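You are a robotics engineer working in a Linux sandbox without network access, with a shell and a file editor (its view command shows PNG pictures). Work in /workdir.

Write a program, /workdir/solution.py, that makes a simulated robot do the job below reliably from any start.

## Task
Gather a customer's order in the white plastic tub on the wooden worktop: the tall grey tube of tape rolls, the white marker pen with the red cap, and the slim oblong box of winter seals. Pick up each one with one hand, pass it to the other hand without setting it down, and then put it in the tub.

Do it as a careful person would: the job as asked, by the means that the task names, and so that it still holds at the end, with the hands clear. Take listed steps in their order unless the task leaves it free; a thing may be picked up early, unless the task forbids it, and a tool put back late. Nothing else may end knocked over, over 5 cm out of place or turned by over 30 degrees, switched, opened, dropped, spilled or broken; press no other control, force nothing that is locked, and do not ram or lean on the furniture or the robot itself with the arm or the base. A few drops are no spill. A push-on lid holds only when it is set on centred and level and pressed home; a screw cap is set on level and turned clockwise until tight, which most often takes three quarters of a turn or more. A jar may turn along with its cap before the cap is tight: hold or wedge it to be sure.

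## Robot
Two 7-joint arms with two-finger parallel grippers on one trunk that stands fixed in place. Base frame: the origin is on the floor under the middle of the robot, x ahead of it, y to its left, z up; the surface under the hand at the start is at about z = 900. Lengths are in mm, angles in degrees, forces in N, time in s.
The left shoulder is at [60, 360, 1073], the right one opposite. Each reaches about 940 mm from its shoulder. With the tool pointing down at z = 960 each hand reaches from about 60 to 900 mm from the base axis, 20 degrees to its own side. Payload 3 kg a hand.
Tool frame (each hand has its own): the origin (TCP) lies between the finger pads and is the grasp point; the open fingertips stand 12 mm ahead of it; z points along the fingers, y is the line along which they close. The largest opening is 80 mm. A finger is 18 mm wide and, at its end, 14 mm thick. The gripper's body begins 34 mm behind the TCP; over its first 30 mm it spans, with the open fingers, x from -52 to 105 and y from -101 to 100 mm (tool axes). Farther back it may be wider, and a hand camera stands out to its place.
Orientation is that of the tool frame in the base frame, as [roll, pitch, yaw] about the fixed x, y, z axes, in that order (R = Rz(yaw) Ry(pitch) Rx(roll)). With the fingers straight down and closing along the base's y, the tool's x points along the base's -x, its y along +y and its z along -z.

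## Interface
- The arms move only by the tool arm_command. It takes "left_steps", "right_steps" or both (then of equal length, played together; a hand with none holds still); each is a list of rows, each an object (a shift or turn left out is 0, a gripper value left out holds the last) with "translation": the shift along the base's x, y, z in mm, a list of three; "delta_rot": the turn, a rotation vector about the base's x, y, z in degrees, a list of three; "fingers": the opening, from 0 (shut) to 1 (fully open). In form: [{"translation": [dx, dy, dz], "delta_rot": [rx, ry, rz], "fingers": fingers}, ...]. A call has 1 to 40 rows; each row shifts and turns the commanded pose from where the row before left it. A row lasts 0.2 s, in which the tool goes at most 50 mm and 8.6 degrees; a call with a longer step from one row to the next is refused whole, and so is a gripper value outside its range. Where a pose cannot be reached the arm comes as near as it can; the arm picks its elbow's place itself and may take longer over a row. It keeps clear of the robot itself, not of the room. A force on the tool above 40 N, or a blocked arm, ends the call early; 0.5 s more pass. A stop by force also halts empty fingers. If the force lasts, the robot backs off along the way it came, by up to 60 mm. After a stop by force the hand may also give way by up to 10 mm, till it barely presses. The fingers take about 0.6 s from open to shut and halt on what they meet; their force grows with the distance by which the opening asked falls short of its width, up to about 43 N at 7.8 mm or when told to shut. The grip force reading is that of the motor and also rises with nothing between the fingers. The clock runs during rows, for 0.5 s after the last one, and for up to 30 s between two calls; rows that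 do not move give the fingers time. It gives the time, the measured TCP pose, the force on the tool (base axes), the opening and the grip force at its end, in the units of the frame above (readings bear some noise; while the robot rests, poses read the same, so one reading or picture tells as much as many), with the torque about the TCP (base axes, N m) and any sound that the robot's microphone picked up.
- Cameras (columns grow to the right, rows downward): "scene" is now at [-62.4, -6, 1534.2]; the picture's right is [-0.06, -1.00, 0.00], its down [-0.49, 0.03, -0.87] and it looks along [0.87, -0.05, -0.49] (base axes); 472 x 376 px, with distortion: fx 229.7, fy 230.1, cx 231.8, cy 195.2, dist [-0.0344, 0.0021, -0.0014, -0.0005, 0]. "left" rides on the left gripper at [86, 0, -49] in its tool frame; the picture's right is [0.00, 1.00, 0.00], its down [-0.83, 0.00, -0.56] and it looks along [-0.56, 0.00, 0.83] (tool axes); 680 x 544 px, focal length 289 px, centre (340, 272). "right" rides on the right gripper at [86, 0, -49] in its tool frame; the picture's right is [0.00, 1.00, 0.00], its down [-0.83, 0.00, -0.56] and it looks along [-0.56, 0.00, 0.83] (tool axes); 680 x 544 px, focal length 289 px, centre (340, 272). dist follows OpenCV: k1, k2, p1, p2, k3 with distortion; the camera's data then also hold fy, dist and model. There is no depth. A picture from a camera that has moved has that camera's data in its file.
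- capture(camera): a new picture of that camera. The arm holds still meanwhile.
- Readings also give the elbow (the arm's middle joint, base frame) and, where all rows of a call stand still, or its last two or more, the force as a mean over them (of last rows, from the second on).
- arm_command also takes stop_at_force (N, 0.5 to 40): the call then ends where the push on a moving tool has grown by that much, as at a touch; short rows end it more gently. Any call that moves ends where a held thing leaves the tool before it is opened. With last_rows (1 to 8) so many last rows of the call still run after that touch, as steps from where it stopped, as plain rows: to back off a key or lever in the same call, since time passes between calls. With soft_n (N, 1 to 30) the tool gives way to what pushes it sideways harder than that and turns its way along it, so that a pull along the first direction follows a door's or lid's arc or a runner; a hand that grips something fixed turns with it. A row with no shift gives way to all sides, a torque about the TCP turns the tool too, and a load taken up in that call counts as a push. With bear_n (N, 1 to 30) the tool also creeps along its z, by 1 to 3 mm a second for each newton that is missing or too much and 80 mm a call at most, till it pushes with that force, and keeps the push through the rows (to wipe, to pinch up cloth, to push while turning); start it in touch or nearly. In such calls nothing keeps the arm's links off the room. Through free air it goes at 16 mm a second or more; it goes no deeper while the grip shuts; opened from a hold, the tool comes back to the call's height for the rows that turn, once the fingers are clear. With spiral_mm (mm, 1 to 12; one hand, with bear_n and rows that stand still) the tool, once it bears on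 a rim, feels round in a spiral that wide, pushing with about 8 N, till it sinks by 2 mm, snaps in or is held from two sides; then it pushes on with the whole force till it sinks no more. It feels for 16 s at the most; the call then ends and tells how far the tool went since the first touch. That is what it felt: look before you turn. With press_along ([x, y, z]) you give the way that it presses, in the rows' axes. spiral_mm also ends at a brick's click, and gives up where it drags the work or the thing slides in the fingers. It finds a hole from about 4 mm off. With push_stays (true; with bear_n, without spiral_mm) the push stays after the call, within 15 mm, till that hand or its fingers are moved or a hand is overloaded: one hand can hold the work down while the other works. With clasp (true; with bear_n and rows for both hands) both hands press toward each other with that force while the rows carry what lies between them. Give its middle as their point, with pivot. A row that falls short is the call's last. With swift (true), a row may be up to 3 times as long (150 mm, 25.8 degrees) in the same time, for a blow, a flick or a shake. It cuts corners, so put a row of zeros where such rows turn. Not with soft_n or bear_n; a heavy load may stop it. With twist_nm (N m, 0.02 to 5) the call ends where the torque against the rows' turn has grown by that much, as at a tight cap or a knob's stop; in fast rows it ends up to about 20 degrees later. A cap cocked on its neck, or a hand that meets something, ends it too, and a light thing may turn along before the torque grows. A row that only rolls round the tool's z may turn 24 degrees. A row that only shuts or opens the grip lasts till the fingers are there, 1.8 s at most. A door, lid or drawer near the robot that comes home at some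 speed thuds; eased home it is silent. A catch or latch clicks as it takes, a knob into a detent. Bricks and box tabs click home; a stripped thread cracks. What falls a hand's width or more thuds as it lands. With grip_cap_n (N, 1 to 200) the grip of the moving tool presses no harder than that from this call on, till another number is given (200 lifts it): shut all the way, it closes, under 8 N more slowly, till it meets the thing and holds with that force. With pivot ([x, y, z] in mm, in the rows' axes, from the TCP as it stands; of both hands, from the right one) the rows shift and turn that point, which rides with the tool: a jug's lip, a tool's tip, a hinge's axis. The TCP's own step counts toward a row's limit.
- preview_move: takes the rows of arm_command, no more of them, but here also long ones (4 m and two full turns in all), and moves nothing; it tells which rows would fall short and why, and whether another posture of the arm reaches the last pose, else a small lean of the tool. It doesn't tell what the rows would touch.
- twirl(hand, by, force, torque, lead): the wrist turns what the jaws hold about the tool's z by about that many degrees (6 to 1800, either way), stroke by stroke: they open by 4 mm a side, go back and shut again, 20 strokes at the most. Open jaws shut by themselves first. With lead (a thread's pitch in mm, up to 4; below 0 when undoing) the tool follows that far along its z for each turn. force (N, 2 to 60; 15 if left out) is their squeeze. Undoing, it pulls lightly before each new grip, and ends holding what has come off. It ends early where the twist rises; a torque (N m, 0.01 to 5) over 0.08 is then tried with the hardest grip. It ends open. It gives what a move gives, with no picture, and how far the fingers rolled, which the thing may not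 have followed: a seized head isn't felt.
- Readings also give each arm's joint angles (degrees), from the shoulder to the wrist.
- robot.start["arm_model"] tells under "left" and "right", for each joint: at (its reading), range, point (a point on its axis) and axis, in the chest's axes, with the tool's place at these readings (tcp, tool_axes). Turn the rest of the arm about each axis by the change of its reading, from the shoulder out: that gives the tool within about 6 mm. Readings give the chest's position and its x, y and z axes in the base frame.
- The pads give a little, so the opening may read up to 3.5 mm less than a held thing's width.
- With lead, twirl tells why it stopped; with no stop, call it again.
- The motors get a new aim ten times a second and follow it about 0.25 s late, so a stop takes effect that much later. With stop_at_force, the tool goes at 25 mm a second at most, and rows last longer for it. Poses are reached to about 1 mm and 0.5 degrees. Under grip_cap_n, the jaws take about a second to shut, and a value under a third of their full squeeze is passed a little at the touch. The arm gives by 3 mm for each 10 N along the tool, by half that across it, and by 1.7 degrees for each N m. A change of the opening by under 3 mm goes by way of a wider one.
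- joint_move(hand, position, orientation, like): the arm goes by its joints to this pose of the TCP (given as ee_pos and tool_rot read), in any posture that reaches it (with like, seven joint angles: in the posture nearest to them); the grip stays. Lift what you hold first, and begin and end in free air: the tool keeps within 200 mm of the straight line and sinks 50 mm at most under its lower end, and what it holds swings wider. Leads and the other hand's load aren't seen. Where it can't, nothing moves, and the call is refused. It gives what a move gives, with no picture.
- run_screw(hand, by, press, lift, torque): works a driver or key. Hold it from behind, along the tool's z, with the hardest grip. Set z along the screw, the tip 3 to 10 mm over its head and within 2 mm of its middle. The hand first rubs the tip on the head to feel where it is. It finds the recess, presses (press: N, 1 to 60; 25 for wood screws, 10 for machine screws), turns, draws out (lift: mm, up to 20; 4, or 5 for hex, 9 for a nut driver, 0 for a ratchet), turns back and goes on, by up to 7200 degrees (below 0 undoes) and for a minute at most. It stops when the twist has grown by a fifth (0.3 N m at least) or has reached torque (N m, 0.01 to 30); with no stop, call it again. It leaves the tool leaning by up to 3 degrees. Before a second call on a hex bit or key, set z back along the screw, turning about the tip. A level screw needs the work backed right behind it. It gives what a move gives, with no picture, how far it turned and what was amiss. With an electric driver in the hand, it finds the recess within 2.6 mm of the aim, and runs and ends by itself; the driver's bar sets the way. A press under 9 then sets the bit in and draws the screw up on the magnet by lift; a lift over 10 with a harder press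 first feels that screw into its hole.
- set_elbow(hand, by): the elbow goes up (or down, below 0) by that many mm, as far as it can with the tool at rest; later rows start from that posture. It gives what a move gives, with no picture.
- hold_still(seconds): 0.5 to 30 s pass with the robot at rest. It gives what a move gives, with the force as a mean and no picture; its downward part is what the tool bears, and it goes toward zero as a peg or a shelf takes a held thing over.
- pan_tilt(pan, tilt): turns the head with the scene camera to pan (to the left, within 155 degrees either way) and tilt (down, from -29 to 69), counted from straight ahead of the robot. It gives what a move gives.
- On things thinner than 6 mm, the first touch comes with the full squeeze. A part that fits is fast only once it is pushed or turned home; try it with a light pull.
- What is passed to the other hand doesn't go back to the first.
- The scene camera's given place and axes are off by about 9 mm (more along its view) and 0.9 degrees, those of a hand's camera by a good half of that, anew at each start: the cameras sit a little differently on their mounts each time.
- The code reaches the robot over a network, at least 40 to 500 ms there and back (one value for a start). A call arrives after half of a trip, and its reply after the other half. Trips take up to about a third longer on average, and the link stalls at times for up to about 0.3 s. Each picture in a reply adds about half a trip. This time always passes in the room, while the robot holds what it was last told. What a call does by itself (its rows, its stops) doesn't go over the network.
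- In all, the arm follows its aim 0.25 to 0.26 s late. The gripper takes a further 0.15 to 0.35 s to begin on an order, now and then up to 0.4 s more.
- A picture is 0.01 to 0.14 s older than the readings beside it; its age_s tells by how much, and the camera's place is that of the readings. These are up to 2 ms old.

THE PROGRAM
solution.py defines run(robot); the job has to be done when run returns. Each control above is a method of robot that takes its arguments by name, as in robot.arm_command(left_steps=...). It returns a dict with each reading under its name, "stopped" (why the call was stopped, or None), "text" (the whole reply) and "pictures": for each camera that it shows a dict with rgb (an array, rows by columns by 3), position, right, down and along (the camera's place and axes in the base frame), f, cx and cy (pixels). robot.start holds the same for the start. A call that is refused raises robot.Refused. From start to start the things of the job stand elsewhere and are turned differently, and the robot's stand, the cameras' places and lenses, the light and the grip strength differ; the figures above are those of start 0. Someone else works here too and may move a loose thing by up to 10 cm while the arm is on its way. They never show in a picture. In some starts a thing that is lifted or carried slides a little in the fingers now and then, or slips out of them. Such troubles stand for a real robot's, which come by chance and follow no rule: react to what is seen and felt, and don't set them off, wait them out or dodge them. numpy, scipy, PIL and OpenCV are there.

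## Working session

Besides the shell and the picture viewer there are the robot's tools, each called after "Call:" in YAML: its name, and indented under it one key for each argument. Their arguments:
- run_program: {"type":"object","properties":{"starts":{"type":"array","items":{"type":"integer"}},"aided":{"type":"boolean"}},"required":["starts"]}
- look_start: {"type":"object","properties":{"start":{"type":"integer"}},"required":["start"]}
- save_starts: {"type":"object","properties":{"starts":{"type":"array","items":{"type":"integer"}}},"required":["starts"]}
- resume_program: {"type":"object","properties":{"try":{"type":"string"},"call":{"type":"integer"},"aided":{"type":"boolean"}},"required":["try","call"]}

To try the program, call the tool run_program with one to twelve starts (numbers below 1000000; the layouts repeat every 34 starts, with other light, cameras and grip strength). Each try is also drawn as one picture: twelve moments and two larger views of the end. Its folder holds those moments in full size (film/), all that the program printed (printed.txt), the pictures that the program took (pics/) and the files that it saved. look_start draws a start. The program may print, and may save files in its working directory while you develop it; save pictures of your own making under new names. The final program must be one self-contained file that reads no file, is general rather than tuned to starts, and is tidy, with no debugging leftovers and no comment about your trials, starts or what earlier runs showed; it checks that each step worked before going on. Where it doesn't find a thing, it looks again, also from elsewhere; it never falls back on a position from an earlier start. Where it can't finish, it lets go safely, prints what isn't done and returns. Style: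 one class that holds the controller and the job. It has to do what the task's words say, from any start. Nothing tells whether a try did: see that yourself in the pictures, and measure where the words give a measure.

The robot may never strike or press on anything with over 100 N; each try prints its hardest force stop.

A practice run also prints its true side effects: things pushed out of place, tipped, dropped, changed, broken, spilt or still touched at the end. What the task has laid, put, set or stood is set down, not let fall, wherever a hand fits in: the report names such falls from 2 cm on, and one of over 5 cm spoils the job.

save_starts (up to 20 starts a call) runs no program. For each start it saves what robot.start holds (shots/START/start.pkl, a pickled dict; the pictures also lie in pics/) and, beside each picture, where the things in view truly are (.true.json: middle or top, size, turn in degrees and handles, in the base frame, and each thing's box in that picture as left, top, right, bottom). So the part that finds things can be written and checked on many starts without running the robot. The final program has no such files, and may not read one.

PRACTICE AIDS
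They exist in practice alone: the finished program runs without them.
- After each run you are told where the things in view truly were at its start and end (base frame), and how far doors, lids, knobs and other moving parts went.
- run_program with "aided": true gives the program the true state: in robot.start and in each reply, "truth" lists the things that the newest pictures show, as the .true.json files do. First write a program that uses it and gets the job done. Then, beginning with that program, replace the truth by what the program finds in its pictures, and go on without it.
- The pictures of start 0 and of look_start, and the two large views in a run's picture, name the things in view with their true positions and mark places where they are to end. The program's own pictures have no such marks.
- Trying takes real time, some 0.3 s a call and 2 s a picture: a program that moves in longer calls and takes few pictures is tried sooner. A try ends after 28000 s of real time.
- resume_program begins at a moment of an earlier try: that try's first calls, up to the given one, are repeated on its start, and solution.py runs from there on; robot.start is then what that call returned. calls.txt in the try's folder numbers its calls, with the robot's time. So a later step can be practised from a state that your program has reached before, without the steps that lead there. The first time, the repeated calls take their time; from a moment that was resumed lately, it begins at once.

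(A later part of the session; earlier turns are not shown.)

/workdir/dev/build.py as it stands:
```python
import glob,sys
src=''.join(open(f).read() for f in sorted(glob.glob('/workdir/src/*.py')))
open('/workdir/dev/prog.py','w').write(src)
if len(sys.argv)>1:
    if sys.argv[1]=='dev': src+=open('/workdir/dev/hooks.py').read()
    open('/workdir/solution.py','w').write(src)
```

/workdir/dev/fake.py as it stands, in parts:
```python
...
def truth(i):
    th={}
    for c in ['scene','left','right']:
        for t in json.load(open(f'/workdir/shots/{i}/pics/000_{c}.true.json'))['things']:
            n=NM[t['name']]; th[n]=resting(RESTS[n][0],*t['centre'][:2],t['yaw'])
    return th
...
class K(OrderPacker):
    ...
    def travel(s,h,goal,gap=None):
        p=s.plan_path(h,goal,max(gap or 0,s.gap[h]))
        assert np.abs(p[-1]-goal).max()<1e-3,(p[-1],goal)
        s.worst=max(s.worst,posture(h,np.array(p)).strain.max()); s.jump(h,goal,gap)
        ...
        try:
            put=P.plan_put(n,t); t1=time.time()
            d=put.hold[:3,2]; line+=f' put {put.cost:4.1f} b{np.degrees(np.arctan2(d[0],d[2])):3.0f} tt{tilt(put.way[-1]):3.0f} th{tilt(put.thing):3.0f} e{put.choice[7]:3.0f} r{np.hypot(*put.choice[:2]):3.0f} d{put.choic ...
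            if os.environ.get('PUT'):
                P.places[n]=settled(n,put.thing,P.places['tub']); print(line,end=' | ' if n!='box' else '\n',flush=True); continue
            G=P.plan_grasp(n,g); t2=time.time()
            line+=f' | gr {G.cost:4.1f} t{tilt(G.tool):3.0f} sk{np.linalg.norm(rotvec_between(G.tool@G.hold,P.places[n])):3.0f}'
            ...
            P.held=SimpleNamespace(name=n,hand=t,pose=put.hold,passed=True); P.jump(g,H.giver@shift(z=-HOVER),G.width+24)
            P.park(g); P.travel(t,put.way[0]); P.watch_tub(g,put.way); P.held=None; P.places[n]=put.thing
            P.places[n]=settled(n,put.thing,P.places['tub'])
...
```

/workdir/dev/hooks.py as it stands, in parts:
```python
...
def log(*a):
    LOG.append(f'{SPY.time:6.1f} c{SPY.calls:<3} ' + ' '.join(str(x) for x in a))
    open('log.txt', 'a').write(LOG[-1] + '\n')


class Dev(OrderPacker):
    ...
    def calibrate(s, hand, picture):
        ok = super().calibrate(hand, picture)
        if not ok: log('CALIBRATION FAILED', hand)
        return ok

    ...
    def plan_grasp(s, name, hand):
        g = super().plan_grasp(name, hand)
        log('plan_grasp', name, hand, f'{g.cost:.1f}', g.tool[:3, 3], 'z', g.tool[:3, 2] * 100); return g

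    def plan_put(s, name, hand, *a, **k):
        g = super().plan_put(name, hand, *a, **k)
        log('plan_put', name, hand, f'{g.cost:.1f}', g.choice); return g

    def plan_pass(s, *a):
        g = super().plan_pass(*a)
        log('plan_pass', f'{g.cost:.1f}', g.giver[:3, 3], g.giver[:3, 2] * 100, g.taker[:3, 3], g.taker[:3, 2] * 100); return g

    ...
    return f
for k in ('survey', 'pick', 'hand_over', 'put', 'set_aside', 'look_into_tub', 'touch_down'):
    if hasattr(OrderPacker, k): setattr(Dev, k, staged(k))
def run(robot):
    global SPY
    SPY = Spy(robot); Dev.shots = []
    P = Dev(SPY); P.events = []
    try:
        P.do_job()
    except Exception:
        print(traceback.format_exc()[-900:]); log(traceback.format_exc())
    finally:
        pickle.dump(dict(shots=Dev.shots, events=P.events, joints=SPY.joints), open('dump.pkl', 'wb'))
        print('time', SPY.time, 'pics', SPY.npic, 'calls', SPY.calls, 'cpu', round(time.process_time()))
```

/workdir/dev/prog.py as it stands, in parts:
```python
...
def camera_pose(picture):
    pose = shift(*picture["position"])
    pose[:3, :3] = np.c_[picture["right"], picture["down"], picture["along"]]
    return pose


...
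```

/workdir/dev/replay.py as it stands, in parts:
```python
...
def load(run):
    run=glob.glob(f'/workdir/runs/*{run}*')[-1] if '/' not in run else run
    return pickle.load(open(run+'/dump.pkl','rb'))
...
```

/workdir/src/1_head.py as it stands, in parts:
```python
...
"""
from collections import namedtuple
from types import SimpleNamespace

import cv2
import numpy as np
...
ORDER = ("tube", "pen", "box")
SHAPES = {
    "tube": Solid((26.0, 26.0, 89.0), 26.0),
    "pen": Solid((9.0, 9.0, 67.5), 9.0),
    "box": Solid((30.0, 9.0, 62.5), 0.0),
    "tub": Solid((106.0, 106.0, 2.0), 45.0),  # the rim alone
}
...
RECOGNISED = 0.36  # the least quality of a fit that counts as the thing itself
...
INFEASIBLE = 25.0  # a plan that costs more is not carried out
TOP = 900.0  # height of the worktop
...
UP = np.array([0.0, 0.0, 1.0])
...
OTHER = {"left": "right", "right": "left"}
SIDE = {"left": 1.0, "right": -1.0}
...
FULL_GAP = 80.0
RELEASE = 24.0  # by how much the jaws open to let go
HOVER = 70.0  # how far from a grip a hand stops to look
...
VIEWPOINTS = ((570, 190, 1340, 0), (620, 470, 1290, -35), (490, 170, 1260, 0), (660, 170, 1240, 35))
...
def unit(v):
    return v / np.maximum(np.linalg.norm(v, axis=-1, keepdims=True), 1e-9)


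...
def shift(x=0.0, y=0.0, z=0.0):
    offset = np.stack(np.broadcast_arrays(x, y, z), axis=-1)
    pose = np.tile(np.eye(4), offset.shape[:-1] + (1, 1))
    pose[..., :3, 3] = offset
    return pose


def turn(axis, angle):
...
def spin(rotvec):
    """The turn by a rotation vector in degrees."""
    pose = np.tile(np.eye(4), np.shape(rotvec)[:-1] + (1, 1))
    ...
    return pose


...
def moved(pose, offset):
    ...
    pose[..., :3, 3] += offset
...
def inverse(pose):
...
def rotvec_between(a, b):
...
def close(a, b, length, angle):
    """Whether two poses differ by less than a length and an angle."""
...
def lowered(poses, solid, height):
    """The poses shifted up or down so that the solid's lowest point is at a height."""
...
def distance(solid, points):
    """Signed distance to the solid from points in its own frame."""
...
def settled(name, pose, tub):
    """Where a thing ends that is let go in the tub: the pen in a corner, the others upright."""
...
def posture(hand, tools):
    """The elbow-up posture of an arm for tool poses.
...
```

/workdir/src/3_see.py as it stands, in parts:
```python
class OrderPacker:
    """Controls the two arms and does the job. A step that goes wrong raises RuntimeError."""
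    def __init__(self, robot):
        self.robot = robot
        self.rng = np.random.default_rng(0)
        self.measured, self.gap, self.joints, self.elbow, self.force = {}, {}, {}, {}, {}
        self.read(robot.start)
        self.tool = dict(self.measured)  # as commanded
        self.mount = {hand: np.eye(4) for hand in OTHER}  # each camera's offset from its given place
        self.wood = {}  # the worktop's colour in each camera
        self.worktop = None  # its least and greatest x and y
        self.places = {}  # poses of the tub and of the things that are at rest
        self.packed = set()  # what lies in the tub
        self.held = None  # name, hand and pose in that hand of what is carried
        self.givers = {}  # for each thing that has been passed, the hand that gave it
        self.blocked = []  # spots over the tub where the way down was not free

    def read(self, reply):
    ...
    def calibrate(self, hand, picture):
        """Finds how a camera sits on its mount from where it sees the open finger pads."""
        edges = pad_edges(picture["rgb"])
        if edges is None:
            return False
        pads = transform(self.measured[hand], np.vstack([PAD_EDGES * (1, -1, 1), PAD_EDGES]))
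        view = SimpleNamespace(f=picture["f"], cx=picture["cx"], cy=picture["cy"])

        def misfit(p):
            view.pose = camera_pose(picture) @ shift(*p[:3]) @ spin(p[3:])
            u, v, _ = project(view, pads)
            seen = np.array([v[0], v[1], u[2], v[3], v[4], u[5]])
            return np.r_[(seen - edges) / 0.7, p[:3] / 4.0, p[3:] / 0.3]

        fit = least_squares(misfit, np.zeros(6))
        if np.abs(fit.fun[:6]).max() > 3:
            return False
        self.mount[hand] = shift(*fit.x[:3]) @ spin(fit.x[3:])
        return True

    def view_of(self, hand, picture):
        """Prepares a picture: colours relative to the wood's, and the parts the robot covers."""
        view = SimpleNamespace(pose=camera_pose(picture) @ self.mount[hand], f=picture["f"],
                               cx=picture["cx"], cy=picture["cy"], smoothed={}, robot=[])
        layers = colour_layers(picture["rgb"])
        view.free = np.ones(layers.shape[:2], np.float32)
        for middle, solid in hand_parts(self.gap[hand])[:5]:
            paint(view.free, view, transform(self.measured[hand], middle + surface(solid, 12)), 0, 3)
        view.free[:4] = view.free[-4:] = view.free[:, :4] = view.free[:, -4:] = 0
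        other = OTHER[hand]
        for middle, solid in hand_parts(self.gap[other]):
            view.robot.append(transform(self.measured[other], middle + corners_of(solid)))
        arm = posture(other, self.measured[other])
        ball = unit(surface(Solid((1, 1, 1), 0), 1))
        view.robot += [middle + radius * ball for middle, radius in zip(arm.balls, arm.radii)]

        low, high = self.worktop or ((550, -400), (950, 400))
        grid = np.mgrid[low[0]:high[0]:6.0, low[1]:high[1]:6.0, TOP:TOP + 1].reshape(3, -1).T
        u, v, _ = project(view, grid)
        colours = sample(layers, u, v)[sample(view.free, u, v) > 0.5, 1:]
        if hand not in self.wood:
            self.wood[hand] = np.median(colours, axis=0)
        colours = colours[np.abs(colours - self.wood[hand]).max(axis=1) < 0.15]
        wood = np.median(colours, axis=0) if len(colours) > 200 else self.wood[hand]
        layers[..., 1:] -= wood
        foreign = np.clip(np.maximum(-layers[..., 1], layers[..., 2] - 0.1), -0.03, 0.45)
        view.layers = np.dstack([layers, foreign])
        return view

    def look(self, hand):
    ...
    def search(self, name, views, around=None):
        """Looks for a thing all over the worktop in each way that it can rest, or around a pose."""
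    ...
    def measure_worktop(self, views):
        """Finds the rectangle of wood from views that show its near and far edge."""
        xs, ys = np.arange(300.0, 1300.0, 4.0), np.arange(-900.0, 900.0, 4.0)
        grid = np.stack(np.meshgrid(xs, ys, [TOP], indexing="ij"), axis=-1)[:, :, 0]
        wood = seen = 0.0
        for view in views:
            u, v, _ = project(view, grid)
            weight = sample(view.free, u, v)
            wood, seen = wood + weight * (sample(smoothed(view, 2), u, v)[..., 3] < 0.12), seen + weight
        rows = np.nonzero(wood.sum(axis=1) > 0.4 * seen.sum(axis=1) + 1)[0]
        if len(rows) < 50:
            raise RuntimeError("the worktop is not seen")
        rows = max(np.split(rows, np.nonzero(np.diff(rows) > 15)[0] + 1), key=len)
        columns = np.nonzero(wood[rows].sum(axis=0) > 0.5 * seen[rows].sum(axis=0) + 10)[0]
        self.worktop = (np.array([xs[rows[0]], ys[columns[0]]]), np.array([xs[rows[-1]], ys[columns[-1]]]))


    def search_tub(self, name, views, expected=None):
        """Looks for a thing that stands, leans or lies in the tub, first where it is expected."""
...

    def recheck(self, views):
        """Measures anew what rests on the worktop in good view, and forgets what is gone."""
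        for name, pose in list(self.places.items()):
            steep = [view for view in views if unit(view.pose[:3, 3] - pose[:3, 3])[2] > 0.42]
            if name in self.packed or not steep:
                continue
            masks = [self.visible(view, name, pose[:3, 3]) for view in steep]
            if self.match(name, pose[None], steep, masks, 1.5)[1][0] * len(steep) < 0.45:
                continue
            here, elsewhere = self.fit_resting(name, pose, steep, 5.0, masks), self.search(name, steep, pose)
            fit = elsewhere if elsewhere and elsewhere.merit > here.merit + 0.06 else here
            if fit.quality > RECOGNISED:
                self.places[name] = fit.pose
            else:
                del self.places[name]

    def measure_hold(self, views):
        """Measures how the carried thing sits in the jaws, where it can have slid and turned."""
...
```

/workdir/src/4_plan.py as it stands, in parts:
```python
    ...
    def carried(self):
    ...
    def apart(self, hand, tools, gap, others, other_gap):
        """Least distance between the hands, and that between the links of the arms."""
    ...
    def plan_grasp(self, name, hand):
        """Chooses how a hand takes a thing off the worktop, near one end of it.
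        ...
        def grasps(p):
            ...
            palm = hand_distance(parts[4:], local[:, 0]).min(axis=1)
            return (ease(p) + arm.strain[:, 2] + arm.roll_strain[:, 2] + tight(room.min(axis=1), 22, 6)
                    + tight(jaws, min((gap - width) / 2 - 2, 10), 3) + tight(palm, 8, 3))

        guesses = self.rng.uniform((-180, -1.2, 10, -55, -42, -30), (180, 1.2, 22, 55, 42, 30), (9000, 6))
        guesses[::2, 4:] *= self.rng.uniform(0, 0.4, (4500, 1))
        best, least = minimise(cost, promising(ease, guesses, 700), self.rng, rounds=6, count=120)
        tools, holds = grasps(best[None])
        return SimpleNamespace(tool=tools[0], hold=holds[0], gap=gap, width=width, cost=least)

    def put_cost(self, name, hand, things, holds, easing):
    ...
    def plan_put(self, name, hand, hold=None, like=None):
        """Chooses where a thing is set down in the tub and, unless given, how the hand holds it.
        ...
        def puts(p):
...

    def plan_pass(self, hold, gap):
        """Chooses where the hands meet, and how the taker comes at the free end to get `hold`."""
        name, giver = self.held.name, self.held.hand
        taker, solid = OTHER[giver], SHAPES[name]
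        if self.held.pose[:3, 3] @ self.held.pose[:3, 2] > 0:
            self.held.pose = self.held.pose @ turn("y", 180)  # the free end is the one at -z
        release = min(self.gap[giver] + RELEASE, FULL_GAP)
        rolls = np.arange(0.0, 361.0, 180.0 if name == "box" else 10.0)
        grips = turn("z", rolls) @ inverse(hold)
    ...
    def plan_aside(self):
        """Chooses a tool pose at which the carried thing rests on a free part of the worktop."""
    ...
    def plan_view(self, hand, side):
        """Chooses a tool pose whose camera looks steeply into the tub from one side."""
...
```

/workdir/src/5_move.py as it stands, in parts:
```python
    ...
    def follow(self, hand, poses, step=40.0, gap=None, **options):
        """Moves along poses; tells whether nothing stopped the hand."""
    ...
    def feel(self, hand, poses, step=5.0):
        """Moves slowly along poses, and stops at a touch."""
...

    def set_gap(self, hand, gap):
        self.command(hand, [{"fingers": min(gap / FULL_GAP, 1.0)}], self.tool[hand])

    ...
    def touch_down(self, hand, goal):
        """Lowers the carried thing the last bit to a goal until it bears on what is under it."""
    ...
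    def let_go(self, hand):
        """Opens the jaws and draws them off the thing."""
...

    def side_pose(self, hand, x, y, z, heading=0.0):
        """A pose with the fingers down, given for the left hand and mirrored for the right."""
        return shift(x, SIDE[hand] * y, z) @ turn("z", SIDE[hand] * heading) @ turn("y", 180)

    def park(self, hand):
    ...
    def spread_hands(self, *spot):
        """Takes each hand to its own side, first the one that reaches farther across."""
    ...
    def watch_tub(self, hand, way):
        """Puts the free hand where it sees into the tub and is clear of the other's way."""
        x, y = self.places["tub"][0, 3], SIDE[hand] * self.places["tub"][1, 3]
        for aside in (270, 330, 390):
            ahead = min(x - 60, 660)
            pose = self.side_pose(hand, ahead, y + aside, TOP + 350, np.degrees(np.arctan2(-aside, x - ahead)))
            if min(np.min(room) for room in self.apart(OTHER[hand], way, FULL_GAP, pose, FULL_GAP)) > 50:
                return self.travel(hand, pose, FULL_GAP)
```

```bash
cd /workdir && python3 - <<'E'
def sub(path, old, new, count=1):
    s=open(path).read(); assert s.count(old)>=1, (path, old); open(path,'w').write(s.replace(old,new,count))
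H,S,P,M,J=('src/1_head.py','src/3_see.py','src/4_plan.py','src/5_move.py','src/6_job.py')
sub(H,'''from collections import namedtuple
''','''from collections import namedtuple
from copy import copy
from itertools import cycle, islice, product
''')
# --- seeing
sub(S,'''        self.mount = {hand: np.eye(4) for hand in OTHER}  # each camera's offset from its given place
''','''        self.mount = {}  # each camera's offset from its given place
''')
sub(S,'''        self.packed = set()  # what lies in the tub
''','''        self.packed = set()  # what lies in the tub
        self.unconfirmed = set()  # what was let go in the tub but has not been seen there
        self.tub_was = None  # where the tub was last seen
''')
sub(S,'''        if edges is None:
            return False
''','''        if edges is None:
            return
''')
sub(S,'''        if np.abs(fit.fun[:6]).max() > 3:
            return False
        self.mount[hand] = shift(*fit.x[:3]) @ spin(fit.x[3:])
        return True
''','''        if np.abs(fit.fun[:6]).max() < 3:
            self.mount[hand] = shift(*fit.x[:3]) @ spin(fit.x[3:])
''')
sub(S,'''        view = SimpleNamespace(pose=camera_pose(picture) @ self.mount[hand], f=picture["f"],
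                               cx=picture["cx"], cy=picture["cy"], smoothed={}, robot=[])
''','''        if hand not in self.mount and self.gap[hand] > FULL_GAP - 1:
            self.calibrate(hand, picture)
        view = SimpleNamespace(pose=camera_pose(picture) @ self.mount.get(hand, np.eye(4)), f=picture["f"],
                               cx=picture["cx"], cy=picture["cy"], smoothed={}, robot=[])
''')
sub(S,'''        if len(rows) < 50:
            raise RuntimeError("the worktop is not seen")
        rows = max(np.split(rows, np.nonzero(np.diff(rows) > 15)[0] + 1), key=len)
        columns = np.nonzero(wood[rows].sum(axis=0) > 0.5 * seen[rows].sum(axis=0) + 10)[0]
        self.worktop = (np.array([xs[rows[0]], ys[columns[0]]]), np.array([xs[rows[-1]], ys[columns[-1]]]))

''','''        rows = max(np.split(rows, np.nonzero(np.diff(rows) > 15)[0] + 1), key=len)
        columns = np.nonzero(wood[rows].sum(axis=0) > 0.5 * seen[rows].sum(axis=0) + 10)[0]
        if min(len(rows), len(columns)) > 100:
            self.worktop = np.c_[xs[rows[[0, -1]]], ys[columns[[0, -1]]]]
''')
sub(S,'''    def recheck(self, views):''','''    def note_place(self, name, pose):
        """Notes where a thing rests. What is in the tub has gone along if the tub was moved."""
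        if name == "tub":
            if self.tub_was is not None:
                pose = pose @ turn("z", 90 * np.round(rotvec_between(pose, self.tub_was)[2] / 90))
                if not close(self.tub_was, pose, 15.0, 8.0):
                    for each in self.packed:
                        self.places[each] = pose @ inverse(self.tub_was) @ self.places[each]
            self.tub_was = pose
        self.places[name] = pose

    def recheck(self, views):''')
sub(S,'''            if fit.quality > RECOGNISED:
                self.places[name] = fit.pose
            else:''','''            if fit.quality > RECOGNISED:
                self.note_place(name, fit.pose)
            else:''')
# --- planning
sub(P,'''        return SimpleNamespace(tool=tools[0], hold=holds[0], gap=gap, width=width, cost=least)
''','''        return SimpleNamespace(name=name, hand=hand, tool=tools[0], hold=holds[0], gap=gap, width=width, cost=least)
''')
sub(P,'''    def plan_pass(self, hold, gap):''','''    def plan_packing(self, name):
        """Chooses a grasp for one hand and a put for the other, leaving room for the things to come."""
        tub, trial = self.places["tub"], copy(self)

        def effort(grasp):
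            beyond_tub = SIDE[grasp.hand] * (grasp.tool - tub)[1, 3] < 0
            return grasp.cost + beyond_tub + 15 * (self.givers.get(grasp.name, grasp.hand) != grasp.hand)

        trial.places, grasps = dict(self.places), []
        for each in sorted(ORDER, key=lambda each: each != name):
            if each in self.places and each not in self.packed:
                both = [trial.plan_grasp(each, hand) for hand in OTHER]
                grasps.append([grasp for grasp in both if effort(grasp) < min(map(effort, both)) + 12])
                del trial.places[each]
        options = []
        for choice in islice(cycle(sorted(product(*grasps), key=lambda choice: sum(map(effort, choice)))), 12):
            trial.places, puts = dict(self.places), []
            for grasp in choice:
                puts.append(trial.plan_put(grasp.name, OTHER[grasp.hand]))
                trial.places[grasp.name] = settled(grasp.name, puts[-1].thing, tub)
            total = sum(map(effort, choice)) + puts[0].cost + sum(min(put.cost, 40) for put in puts[1:])
            options.append((total, choice[0], puts[0]))
            if max(put.cost for put in puts) < 5:
                break
        return min(options, key=lambda option: option[0])[1:]

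    def plan_pass(self, hold, gap):''')
# --- moving
sub(M,'''    def set_gap(self, hand, gap):''','''    def trim(self, hand, goal):
        """Takes out the small error that is left at the end of a move."""
        error = (goal - self.measured[hand])[:3, 3]
        if np.linalg.norm(error) > 0.8:
            self.follow(hand, [moved(self.tool[hand], error)])

    def set_gap(self, hand, gap):''')
sub(M,'''    def side_pose(self''','''    def set_down(self):
        """Lowers the carried thing straight onto what is under it, and lets go."""
        hand = self.held.hand
        goal = lowered(self.carried(), SHAPES[self.held.name], TOP) @ inverse(self.held.pose)
        if goal[2, 3] + 10 > self.tool[hand][2, 3] or self.feel(hand, [moved(goal, 10 * UP)]):
            self.touch_down(hand, goal)
        self.let_go(hand)

    def side_pose(self''')
E
cat > src/6_job.py <<'E'

    # ------------------------------------------------------------ the job

    def find_worktop(self):
        self.measure_worktop([self.view_of(hand, self.robot.start["pictures"][hand]) for hand in OTHER])
        for _ in range(2):
            if self.worktop is None:
                self.wood = {}
                for hand in OTHER:
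                    self.follow(hand, [moved(self.tool[hand], (30, 0, 50))])
                self.measure_worktop([self.look(hand) for hand in OTHER])
        if self.worktop is None:
            raise RuntimeError("the worktop is not seen")

    def survey(self, wanted):
        """Looks over the worktop from one place after another until the wanted things are found."""
        for spot in VIEWPOINTS:
            self.spread_hands(*spot)
            views = [self.look(hand) for hand in OTHER]
            self.recheck(views)
            for name in ("tub",) + ORDER:
                if name in self.places and name not in self.packed or self.held and self.held.name == name:
                    continue
                fit = self.search(name, views)
                if fit:
                    self.packed.discard(name)
                    self.note_place(name, fit.pose)
            if all(name in self.places for name in wanted):
                return
        if "tub" not in self.places:
            raise RuntimeError("the tub is not seen")
        self.look_into_tub([name for name in wanted if name not in self.places])

    def look_into_tub(self, names):
        """Looks for things in the tub from close above it."""
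        hand, views = "left" if self.places["tub"][1, 3] > 0 else "right", []
        self.park(OTHER[hand])
        for side in (-1, 1):
            self.travel(hand, self.plan_view(hand, side), FULL_GAP)
            views.append(self.look(hand))
        for name in names:
            self.confirm(name, views)

    def confirm(self, name, views):
        """Counts a thing as packed if the views show it in the tub."""
        fit = self.search_tub(name, views, self.places.get(name))
        if fit:
            self.places[name] = fit.pose
            self.packed.add(name)
            self.unconfirmed.discard(name)

    def pick(self, name):
        grasp, put = self.plan_packing(name)
        if max(grasp.cost, put.cost) > INFEASIBLE:
            raise RuntimeError(f"the {name} cannot be taken and put in the tub from where it is")
        hand = grasp.hand
        self.park(OTHER[hand])
        for _ in range(3):
            self.travel(hand, grasp.tool @ shift(z=-HOVER), grasp.gap)
            before = dict(self.places)
            self.recheck([self.look(hand)])
            if self.places.keys() != before.keys():
                raise RuntimeError("something has been moved")
            if all(close(before[each], self.places[each], 8.0 if each == name else 20.0, 10.0) for each in before):
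                break
            grasp = self.plan_grasp(name, hand)
            if grasp.cost > INFEASIBLE:
                raise RuntimeError(f"the {name} has been moved out of reach")
        else:
            raise RuntimeError(f"the {name} does not stay where it is")
        tool = self.places[name] @ inverse(before[name]) @ grasp.tool
        self.follow(hand, [tool @ shift(z=-55.0)], 20.0)
        self.feel(hand, [tool])
        if not close(self.measured[hand], tool, 5.0, 3.0):
            self.follow(hand, [tool @ shift(z=-HOVER)], 20.0)
            raise RuntimeError(f"the way to the {name} is not free")
        self.trim(hand, tool)
        self.set_gap(hand, 0.0)
        if abs(self.gap[hand] - grasp.width) > 7:
            self.set_gap(hand, grasp.gap)
            self.follow(hand, [tool @ shift(z=-HOVER)], 20.0)
            raise RuntimeError(f"the {name} is not in the jaws")
        del self.places[name]
        self.held = SimpleNamespace(name=name, hand=hand, pose=grasp.hold, passed=False, put=put)
        self.follow(hand, [moved(self.tool[hand], 35 * unit(2 * UP - tool[:3, 2]))], 12.0)
        self.measure_hold([self.look(hand)])
        if distance(SHAPES[name], (inverse(self.held.pose) @ shift(z=4.0))[:3, 3]) > 0:
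            self.set_down()
            raise RuntimeError(f"the {name} has slid to the fingertips")

    def hand_over(self):
        held = self.held
        giver, taker = held.hand, OTHER[held.hand]
        width = 2 * SHAPES[held.name].half[1]
        gap = min(width + 34, FULL_GAP)
        meeting = self.plan_pass(held.put.hold, gap)
        if meeting.cost > INFEASIBLE:
            raise RuntimeError(f"the hands have no room to pass the {held.name}")
        self.travel(giver, meeting.giver)
        self.travel(taker, meeting.taker @ shift(z=-HOVER), gap)
        try:
            for _ in range(4):
                if not self.measure_hold([self.look(hand) for hand in OTHER]):
                    raise RuntimeError(f"the {held.name} is not made out in the jaws")
                goal = self.carried() @ meeting.grip
                if close(self.measured[taker], goal, 4.0, 5.0):
                    break
                if self.apart(taker, goal, gap, self.measured[giver], self.gap[giver] + RELEASE)[0] < 4 \
                        or not close(meeting.taker, goal, 30.0, 15.0):
                    raise RuntimeError(f"the {held.name} has shifted in the jaws")
                behind = (inverse(goal) @ self.tool[taker])[2, 3]
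                if behind < -45:
                    self.follow(taker, [goal @ shift(z=-45.0)], 15.0)
                if not self.feel(taker, [goal]):
                    raise RuntimeError(f"the way to the {held.name} is not free")
            self.set_gap(taker, 0.0)
            if abs(self.gap[taker] - width) > 7:
                self.set_gap(taker, gap)
                raise RuntimeError(f"the {taker} hand has missed the {held.name}")
        except RuntimeError:
            self.follow(taker, [self.tool[taker] @ shift(z=-40.0)], 15.0)
            raise
        held.pose = inverse(self.measured[taker]) @ self.carried()
        held.hand, held.passed = taker, True
        self.givers[held.name] = giver
        self.set_gap(giver, self.gap[giver] + RELEASE)
        self.follow(giver, [self.tool[giver] @ shift(z=-HOVER)], 18.0)

    def put(self):
        held = self.held
        name, hand = held.name, held.hand
        self.park(OTHER[hand])
        for attempt in range(4):
            if "tub" not in self.places:
                self.survey(["tub"])
                self.park(OTHER[hand])
            plan = held.put = self.plan_put(name, hand, held.pose, held.put)
            if plan.cost > INFEASIBLE:
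                raise RuntimeError(f"the {name} does not go into the tub as it is held")
            if attempt and close(self.tool[hand], plan.way[0], 25.0, 12.0):
                break
            self.travel(hand, plan.way[0])
            self.watch_tub(OTHER[hand], plan.way)
            views = [self.look(each) for each in OTHER]
            self.measure_hold(views)
            self.recheck(views)
        else:
            raise RuntimeError(f"the {name} does not come to rest over the tub")
        self.travel(hand, plan.way[0])
        final = plan.way[-1]
        self.feel(hand, list(plan.way[1:-1]) + [moved(final, 10 * UP)])
        if self.measured[hand][2, 3] - final[2, 3] > 25:
            self.blocked.append(final[:2, 3])
            self.follow(hand, [pose for pose in plan.way[::-1] if pose[2, 3] > self.measured[hand][2, 3] - 5], 12.0)
            raise RuntimeError(f"the way into the tub is not free for the {name}")
        self.touch_down(hand, final)
        self.places[name], self.blocked = settled(name, self.carried(), self.places["tub"]), []
        self.packed.add(name)
        self.unconfirmed.add(name)
        self.let_go(hand)
        self.confirm(name, [self.look(each) for each in OTHER])

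    def set_aside(self):
        """Sets the carried thing down on a free part of the worktop, or else where it is."""
        hand = self.held.hand
        try:
            self.park(OTHER[hand])
            self.travel(hand, moved(self.plan_aside(), 50 * UP))
        finally:
            if self.held:
                self.set_down()

    def pack(self, name):
        """Takes one thing through its steps, and tries again or starts over where one goes wrong."""
        stuck = 0
        for attempt in range(8):
            try:
                if self.held and (stuck > 2 or self.held.name != name):
                    self.set_aside()
                if not self.held:
                    if attempt or len(self.places) <= len(ORDER):
                        self.survey(["tub", name])
                    if name not in self.places or name in self.packed:
                        return
                    self.pick(name)
                if not self.held.passed:
                    self.hand_over()
                self.put()
                return
            except (RuntimeError, self.robot.Refused) as trouble:
                print(f"Setback with the {name}: {trouble}.")
                stuck = stuck + 1 if self.held else 0

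    def check_result(self):
        """Empties the hands, looks that nothing is left outside the tub, and leaves them high above it."""
        if self.held:
            self.set_aside()
        if self.packed & self.unconfirmed and "tub" in self.places:
            self.look_into_tub(self.packed & self.unconfirmed)
        self.survey(["tub"])

    def report(self):
        faults = []
        for name in ORDER:
            if name not in self.packed:
                faults.append(f"the {name} is not in the tub")
            elif name not in self.givers:
                faults.append(f"the {name} got into the tub without being passed")
            elif name in self.unconfirmed:
                faults.append(f"the {name} was set down in the tub but is not made out there")
        print("Not done: " + "; ".join(faults) + "." if faults else "All three things were passed and are in the tub.")

    def do_job(self):
        for _ in range(3):
            try:
                if self.worktop is None:
                    self.find_worktop()
                for name in ORDER:
                    if name not in self.packed:
                        self.pack(name)
                self.check_result()
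                if len(self.packed) == len(ORDER):
                    break
            except (RuntimeError, self.robot.Refused) as trouble:
                print(f"Setback: {trouble}.")
        self.report()


def run(robot):
    OrderPacker(robot).do_job()
E
python3 - <<'E'
s=open('/workdir/dev/hooks.py').read()
s=s.replace('''        ok = super().calibrate(hand, picture)
        if not ok: log('CALIBRATION FAILED', hand)
        return ok''','''        super().calibrate(hand, picture)
        if hand not in s.mount: log('CALIBRATION FAILED', hand)''')
s=s.replace("'look_into_tub', 'touch_down')","'look_into_tub', 'set_down', 'check_result')")
s=s.replace('''        log('plan_grasp',''','''        log('plan_grasp' if s is MAIN else '    try grasp',''').replace('''        log('plan_put',''','''        log('plan_put' if s is MAIN else '    try put',''')
s=s.replace("    global SPY\n","    global SPY, MAIN\n").replace("P = Dev(SPY);","MAIN = P = Dev(SPY);")
s=s.replace('''    def plan_pass(s, *a):''','''    def plan_packing(s, name):
        g, p = super().plan_packing(name)
        log('packing', name, g.hand, f'{g.cost:.1f} {p.cost:.1f}', p.choice); return g, p

    def plan_pass(s, *a):''')
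open('/workdir/dev/hooks.py','w').write(s)
s=open('/workdir/dev/fake.py').read()
s=s.replace("put=P.plan_put(n,t); t1=time.time()","G,put=P.plan_packing(n); g=G.hand; t=OTHER[g]; line+=' '+g[0]; t1=time.time()")
s=s.replace("G=P.plan_grasp(n,g); t2=time.time()","t2=time.time()")
s=s.replace("P.held=None; P.places[n]=put.thing","P.held=None; P.packed.add(n); P.places[n]=put.thing").replace("if os.environ.get('PUT'):\n","if os.environ.get('PUT'):\n                P.packed.add(n)\n")
open('/workdir/dev/fake.py','w').write(s)
E
python3 dev/build.py dev; cd dev; (python3 fake.py 23 23 17 19 > /tmp/a.txt &  python3 fake.py 23 29 32 27 9 28 > /tmp/b.txt; wait); cat /tmp/a.txt /tmp/b.txt
```

```text
Still running in the background as job /tmp/bash_jobs.1000/508b344e1a1c (pid 2786).
```

```bash
cat /tmp/a.txt /tmp/b.txt; nproc; uptime; ps aux | grep fake.py | head
```

```text
23 tube l put  6.2 b 29 tt 33 th  4 e 10 r 45 d 15 | gr  7.1 t 47 sk  0 | pass  1.9 [ 677 -164 1003] t 54, 64 w1 219.0 0.0 4.0 232s
23 pen  r put  2.3 b 17 tt 36 th 19 e  8 r 45 d 15 | gr  0.0 t  7 sk  0 | pass  2.4 [ 692   79 1028] t 32, 90 w1 144.3 0.0 2.0 153s
23 box  r put  8.2 b 23 tt 40 th 18 e  6 r 44 d 12 | gr  0.0 t 11 sk  0 | pass  2.7 [ 707   15 1012] t 10, 83 w1 67.5 0.0 1.8 77s
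23 tube l put  6.2 b 29 tt 33 th  4 e 10 r 45 d 15 | gr  7.1 t 47 sk  0 | pass  1.9 [ 677 -164 1003] t 54, 64 w1 186.4 0.0 1.6 194s
23 tube l put  6.2 b 29 tt 33 th  4 e 10 r 45 d 15 | gr  7.1 t 47 sk  0 | pass  1.9 [ 677 -164 1003] t 54, 64 w1 218.0 0.0 3.8 230s
23 pen  r put  2.3 b 17 tt 36 th 19 e  8 r 45 d 15 | gr  0.0 t  7 sk  0 | pass  2.4 [ 692   79 1028] t 32, 90 w1 145.3 0.0 2.3 155s
23 box  r put  8.2 b 23 tt 40 th 18 e  6 r 44 d 12 | gr  0.0 t 11 sk  0 | pass  2.7 [ 707   15 1012] t 10, 83 w1 68.3 0.0 2.2 78s
29 tube r put  3.9 b 30 tt 33 th  3 e  9 r  7 d 14 | gr  0.2 t 14 sk  0 | pass  2.0 [669 261 991] t 68, 69 w0 26.7 0.0 2.6 38s
29 pen  r put  0.1 b  3 tt 23 th 20 e  4 r 41 d 17 | gr  0.1 t  8 sk  0 | pass  2.1 [ 696 -193  976] t 28, 70 w0 21.3 0.0 2.9 33s
29 box  r put  1.2 b 22 tt 30 th  7 e  6 r 67 d 12 | gr  1.6 t 25 sk 22 | pass  4.0 [ 740 -183 1005] t 57, 73 w0 11.6 0.0 2.4 23s
32 tube r put  4.1 b 32 tt 34 th  3 e  9 r 15 d 14 | gr  0.0 t  3 sk  0 | pass  2.2 [ 639   18 1009] t 73, 73 w0 31.2 0.0 2.4 42s
32 pen  r put  0.2 b  9 tt 29 th 20 e  6 r 44 d 17 | gr  0.0 t  7 sk  0 | pass  2.9 [ 651  -68 1011] t 48, 43 w0 20.7 0.0 2.7 31s
32 box  r put  1.8 b 11 tt 26 th 15 e  5 r 63 d 14 | gr  0.1 t 13 sk  0 | pass  3.1 [ 685 -118 1027] t 74, 40 w0 9.8 0.0 2.0 19s
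2
 01:29:03 up  2:50,  0 users,  load average: 3.58, 3.32, 2.55
agent     2931  0.0  0.0   4320  2644 ?        S    01:29   0:00 grep fake.py
```

```bash
kill -- -$(cat /tmp/bash_jobs.1000/508b344e1a1c/pid); cd /workdir/dev && cat > prof.py <<'E'
from fake import *
import cProfile,pstats
i=23
P=K(types.SimpleNamespace(start=pickle.load(open(f'/workdir/shots/{i}/start.pkl','rb'))))
P.worktop=(np.array([500,-650]),np.array([1095,850])); P.places=truth(i)
t=time.time(); c=time.process_time()
cProfile.run("P.plan_put('tube','left');P.plan_put('box','left');P.plan_grasp('box','right')",'/tmp/p')
print(time.time()-t,time.process_time()-c)
pstats.Stats('/tmp/p').sort_stats('tottime').print_stats(14)
pstats.Stats('/tmp/p').sort_stats('cumtime').print_stats(22)
E
sleep 2; python3 prof.py | cut -c1-150 | grep -v '^$'
```

```text
5.3745808601379395 9.699552105
Tue Dec 22 01:29:21 2026    /tmp/p
         183118 function calls in 5.372 seconds
   Ordered by: internal time
   List reduced from 178 to 14 due to restriction <14>
   ncalls  tottime  percall  cumtime  percall filename:lineno(function)
      664    1.348    0.002    1.354    0.002 /workdir/dev/prog.py:131(transform)
     1116    1.114    0.001    1.114    0.001 /workdir/dev/prog.py:181(extruded)
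      128    0.657    0.005    3.025    0.024 /workdir/dev/prog.py:724(room)
      105    0.221    0.002    0.580    0.006 /workdir/dev/prog.py:233(posture)
     1676    0.200    0.000    0.200    0.000 /workdir/dev/prog.py:190(<genexpr>)
     4583    0.180    0.000    0.180    0.000 {method 'reduce' of 'numpy.ufunc' objects}
      419    0.180    0.000    1.183    0.003 /workdir/dev/prog.py:187(distance)
      450    0.126    0.000    0.126    0.000 /workdir/dev/prog.py:198(<genexpr>)
       34    0.108    0.003    0.415    0.012 /workdir/dev/prog.py:229(hand_distance)
       51    0.077    0.002    2.460    0.048 /workdir/dev/prog.py:737(arm_room)
      150    0.068    0.000    0.694    0.005 /workdir/dev/prog.py:194(beyond_wall)
      128    0.064    0.000    0.899    0.007 /workdir/dev/prog.py:202(tub_distance)
       48    0.060    0.001    0.312    0.007 /workdir/dev/prog.py:862(puts)
Tue Dec 22 01:29:21 2026    /tmp/p
         183118 function calls in 5.372 seconds
   Ordered by: cumulative time
   List reduced from 178 to 22 due to restriction <22>
   ncalls  tottime  percall  cumtime  percall filename:lineno(function)
        1    0.000    0.000    5.372    5.372 {built-in method builtins.exec}
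        1    0.001    0.001    5.372    5.372 <string>:1(<module>)
        2    0.019    0.009    4.154    2.077 /workdir/dev/prog.py:850(plan_put)
        3    0.011    0.004    3.612    1.204 /workdir/dev/prog.py:275(minimise)
      128    0.657    0.005    3.025    0.024 /workdir/dev/prog.py:724(room)
        2    0.000    0.000    2.514    1.257 /workdir/dev/prog.py:906(plan)
       20    0.001    0.000    2.469    0.123 /workdir/dev/prog.py:901(cost)
       51    0.077    0.002    2.460    0.048 /workdir/dev/prog.py:737(arm_room)
       22    0.018    0.001    2.332    0.106 /workdir/dev/prog.py:829(put_cost)
        3    0.000    0.000    1.371    0.457 /workdir/dev/prog.py:271(promising)
      664    1.348    0.002    1.354    0.002 /workdir/dev/prog.py:131(transform)
        2    0.008    0.004    1.298    0.649 /workdir/dev/prog.py:895(rough)
        1    0.002    0.002    1.217    1.217 /workdir/dev/prog.py:769(plan_grasp)
      419    0.180    0.000    1.183    0.003 /workdir/dev/prog.py:187(distance)
        7    0.006    0.001    1.124    0.161 /workdir/dev/prog.py:812(cost)
     1116    1.114    0.001    1.114    0.001 /workdir/dev/prog.py:181(extruded)
      128    0.064    0.000    0.899    0.007 /workdir/dev/prog.py:202(tub_distance)
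      150    0.068    0.000    0.694    0.005 /workdir/dev/prog.py:194(beyond_wall)
      105    0.221    0.002    0.580    0.006 /workdir/dev/prog.py:233(posture)
       34    0.108    0.003    0.415    0.012 /workdir/dev/prog.py:229(hand_distance)
       48    0.060    0.001    0.312    0.007 /workdir/dev/prog.py:862(puts)
       22    0.011    0.001    0.290    0.013 /workdir/dev/prog.py:872(ease)
```

```bash
cd /workdir && python3 - <<'E'
def sub(path, old, new, count=1):
    s=open(path).read(); assert s.count(old)>=1, (path, old); open(path,'w').write(s.replace(old,new,count))
P='src/4_plan.py'
sub(P,'''        options = []
        for choice in islice(cycle(sorted(product(*grasps), key=lambda choice: sum(map(effort, choice)))), 12):
''','''        choices, best = sorted(product(*grasps), key=lambda choice: sum(map(effort, choice))), None
        for attempt, choice in enumerate(islice(cycle(choices), 3 * len(choices))):
''')
sub(P,'''            options.append((total, choice[0], puts[0]))
            if max(put.cost for put in puts) < 5:
                break
        return min(options, key=lambda option: option[0])[1:]
''','''            if best is None or total < best.total:
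                best = SimpleNamespace(total=total, grasp=choice[0], puts=puts)
            if max(put.cost for put in best.puts) < 5 + 0.6 * attempt:
                break
        return best.grasp, best.puts[0]
''')
E
python3 dev/build.py dev; cd dev; export OPENBLAS_NUM_THREADS=1 OMP_NUM_THREADS=1; python3 prof.py | head -1; (timeout 500 python3 fake.py 23 17 19 > /tmp/a.txt &  timeout 500 python3 fake.py 27 9 28 21 5 > /tmp/b.txt; wait); cat /tmp/a.txt /tmp/b.txt
```

```text
5.3806188106536865 5.378994364
23 tube l put  6.2 b 29 tt 33 th  4 e 10 r 45 d 15 | gr  7.1 t 47 sk  0 | pass  2.1 [708 126 996] t 61, 47 w1 74.1 0.0 1.2 80s
23 pen  l put  2.0 b 23 tt 42 th 20 e 11 r 45 d 15 | gr  0.1 t  8 sk  0 | pass  2.8 [ 730   98 1026] t 82, 37 w0 28.8 0.0 1.0 35s
23 box  r put  8.6 b 16 tt 41 th 25 e  5 r 32 d 11 | gr  0.1 t 12 sk  0 | pass  2.9 [ 673  110 1020] t 15, 87 w1 8.9 0.0 1.3 15s
17 tube r put  0.2 b 12 tt 11 th  1 e  4 r 62 d 18 | gr  0.0 t  0 sk  0 | pass  2.3 [ 676 -211 1013] t 86, 83 w0 12.5 0.0 1.4 19s
17 pen  r put  0.2 b -8 tt 11 th 20 e  3 r 41 d 16 | gr  0.1 t  7 sk  0 | pass  5.1 [ 707 -128 1105] t  9, 98 w0 8.4 0.0 1.2 15s
17 box  r put  0.0 b -1 tt  3 th  2 e  3 r 48 d 18 | gr  6.8 t 40 sk 37 | pass  2.0 [ 727 -198 1003] t 60, 71 w2 4.7 0.0 1.2 11s
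19 tube r put  1.4 b 26 tt 28 th  2 e  9 r 50 d 16 | gr  1.4 t 26 sk  0 | pass  1.7 [ 693 -212  983] t 67, 61 w9 13.6 0.0 1.4 21s
19 pen  l put  4.2 b 25 tt 45 th 20 e  5 r 46 d 12 | gr  0.1 t  3 sk  0 | pass  2.1 [ 673  -68 1009] t 28, 82 w9 8.7 0.0 1.3 15s
19 box  r put  0.1 b  7 tt  8 th  2 e  5 r 57 d 18 | gr  1.4 t 26 sk 16 | pass  4.4 [ 632  197 1080] t 19,101 w9 4.7 0.0 1.1 11s
27 tube r put  1.6 b 27 tt 28 th  1 e  9 r 47 d 16 | gr  0.0 t  0 sk  0 | pass  2.8 [ 637 -342 1041] t 83, 71 w0 10.0 0.0 0.9 15s
27 pen  r put  0.1 b  1 tt 21 th 20 e  4 r 42 d 16 | gr  0.0 t  7 sk  1 | pass  2.2 [ 683 -200 1013] t 57, 42 w0 8.8 0.0 1.3 15s
27 box  r put  0.1 b  9 tt 13 th  4 e  3 r 39 d 18 | gr  2.9 t 30 sk 26 | pass  3.5 [ 679 -175 1016] t 70, 32 w1 4.6 0.0 1.3 11s
9 tube r put  1.5 b 29 tt 31 th  2 e  9 r 55 d 15 | gr  0.0 t  0 sk  0 | pass  1.8 [ 704 -141  987] t 83, 68 w27 11.4 0.0 1.1 18s
9 pen  r put  0.1 b -0 tt 20 th 20 e  4 r 41 d 18 | gr  0.0 t  6 sk  0 | pass  2.1 [ 731 -143  980] t 33, 64 w27 8.3 0.0 1.3 15s
9 box  r put  0.1 b 13 tt 16 th  3 e  2 r 42 d 17 | gr  0.9 t 26 sk  1 | pass  4.3 [ 638  147 1108] t 16,100 w27 4.5 0.0 1.0 11s
28 tube r put  2.6 b 32 tt 35 th  3 e  8 r 46 d 13 | gr  0.1 t  9 sk  0 | pass  2.0 [669 -68 997] t 78, 63 w1 12.7 0.0 1.0 19s
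28 pen  r put  0.1 b  8 tt 27 th 19 e  2 r 42 d 17 | gr  0.1 t  8 sk  0 | pass  3.9 [ 627  165 1066] t 15, 92 w1 7.9 0.0 1.1 14s
28 box  r put  0.2 b 15 tt 19 th  5 e  4 r 48 d 17 | gr  2.4 t 28 sk 27 | pass  3.9 [ 690  -94 1006] t 49, 67 w1 4.8 0.0 1.2 11s
21 tube r put  0.7 b 19 tt 21 th  2 e 12 r 64 d 18 | gr  0.1 t  7 sk  0 | pass  3.0 [ 659 -266 1075] t 78, 77 w0 12.9 0.0 1.3 20s
21 pen  r put  0.1 b -4 tt 15 th 19 e  6 r 40 d 18 | gr  0.1 t  4 sk  0 | pass  2.8 [ 694 -257 1064] t 46, 65 w0 8.7 0.0 1.2 15s
21 box  r put  0.0 b  5 tt  6 th  1 e  2 r 45 d 17 | gr  0.0 t  6 sk  0 | pass  3.8 [ 685 -228 1054] t 83, 33 w0 4.7 0.0 1.2 12s
5 tube r put  0.4 b 14 tt 15 th  1 e 10 r 62 d 18 | gr  0.0 t  0 sk  0 | pass  3.3 [ 657 -269 1072] t 90, 76 w0 13.3 0.0 1.3 20s
5 pen  r put  0.4 b -7 tt 12 th 19 e  3 r 44 d 18 | gr  3.4 t  8 sk  4 | pass  2.7 [ 642 -125 1013] t 41, 50 w1 8.8 0.0 1.2 15s
5 box  r put  0.0 b -1 tt  3 th  2 e  2 r 49 d 18 | gr  0.1 t 11 sk  1 | pass  2.2 [ 679 -272 1005] t 38, 67 w0 4.4 0.0 1.2 11s
```

```bash
cd /workdir; cd dev && export OPENBLAS_NUM_THREADS=1 && cat > t_watch.py <<'E'
from fake import *
np.set_printoptions(suppress=True,precision=1,linewidth=200)
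P=K(types.SimpleNamespace(start=pickle.load(open(f'/workdir/shots/0/start.pkl','rb'))))
for i in range(34):
    tub=truth(i)['tub']; line=f'{i} {tub[:2,3]}'
    for hand in OTHER:
        x,y=tub[0,3],SIDE[hand]*tub[1,3]; r=[]
        for aside in (270,330,390):
            ahead=min(x-60,660)
            pose=P.side_pose(hand,ahead,y+aside,TOP+350,np.degrees(np.arctan2(-aside,x-ahead))); a=posture(hand,pose); r.append(a.strain+a.roll_strain)
        line+=f' {hand} {np.array(r)}'
    print(line)
E
python3 t_watch.py
```

```text
0 [659. 187.] left [0. 0. 0.] right [0. 0. 0.]
1 [812. 179.] left [0. 0. 0.] right [0.3 0.  0. ]
2 [773. 175.] left [0. 0. 0.] right [0.3 0.  0. ]
3 [787. 317.] left [0.1 0.4 8.2] right [181.4   8.2   0.4]
4 [797. 258.] left [0.  0.1 0.5] right [9.2 0.5 0.1]
5 [740. 109.] left [0. 0. 0.] right [0. 0. 0.]
6 [899. 215.] left [0.  0.  0.1] right [0.6 0.1 0. ]
7 [741. 371.] left [  0.4   3.9 152.2] right [587.7 152.2   3.9]
8 [888. 131.] left [0. 0. 0.] right [0.1 0.  0. ]
9 [859. 271.] left [0.  0.1 0.6] right [26.7  0.6  0.1]
10 [721. 180.] left [0. 0. 0.] right [0.3 0.  0. ]
11 [837. 302.] left [0.  0.3 1. ] right [113.7   1.    0.3]
12 [832. 128.] left [0. 0. 0.] right [0. 0. 0.]
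13 [639. 176.] left [0. 0. 0.] right [0. 0. 0.]
14 [752.  98.] left [0. 0. 0.] right [0. 0. 0.]
15 [818.  48.] left [0. 0. 0.] right [0. 0. 0.]
16 [607. 290.] left [0. 0. 0.] right [0. 0. 0.]
17 [614. 329.] left [0. 0. 0.] right [0.1 0.  0. ]
18 [796. 272.] left [0.  0.1 0.6] right [28.5  0.6  0.1]
19 [852. 258.] left [0.  0.1 0.5] right [9.2 0.5 0.1]
20 [691. 267.] left [0.  0.  0.1] right [0.6 0.1 0. ]
21 [774. 124.] left [0. 0. 0.] right [0. 0. 0.]
22 [922. 229.] left [0.  0.  0.2] right [0.8 0.2 0. ]
23 [936. -58.] left [0. 0. 0.] right [0. 0. 0.]
24 [818.   1.] left [0. 0. 0.] right [0. 0. 0.]
25 [798. 331.] left [ 0.1  0.6 26.7] right [261.2  26.7   0.6]
26 [749. 271.] left [0.  0.1 0.6] right [26.7  0.6  0.1]
27 [793.  35.] left [0. 0. 0.] right [0. 0. 0.]
28 [883. 223.] left [0.  0.  0.2] right [0.7 0.2 0. ]
29 [909. 172.] left [0. 0. 0.] right [0.2 0.  0. ]
30 [838.  11.] left [0. 0. 0.] right [0. 0. 0.]
31 [652. 268.] left [0. 0. 0.] right [0.1 0.  0. ]
32 [865.  22.] left [0. 0. 0.] right [0. 0. 0.]
33 [790. 221.] left [0.  0.  0.2] right [0.7 0.2 0. ]
```

```bash
cd /workdir && python3 - <<'E'
def sub(path, old, new, count=1):
    s=open(path).read(); assert s.count(old)>=1, (path, old); open(path,'w').write(s.replace(old,new,count))
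M='src/5_move.py'
s=open(M).read()
old=s[s.index('        for aside in (270, 330, 390):'):]
sub(M,old,'''        for aside, ahead in product((270, 330, 390, 450), np.minimum(x - 60, (660, 600, 540))):
            pose = self.side_pose(hand, ahead, y + aside, TOP + 350, np.degrees(np.arctan2(-aside, x - ahead)))
            room = np.min(self.apart(OTHER[hand], way, FULL_GAP, pose, FULL_GAP))
            if room > 50 and posture(hand, pose).strain < 0.7:
                self.travel(hand, pose, FULL_GAP)
                return
''')
E
python3 dev/build.py dev; python3 -c "import ast;ast.parse(open('solution.py').read())"
```

```text
(no output)
```

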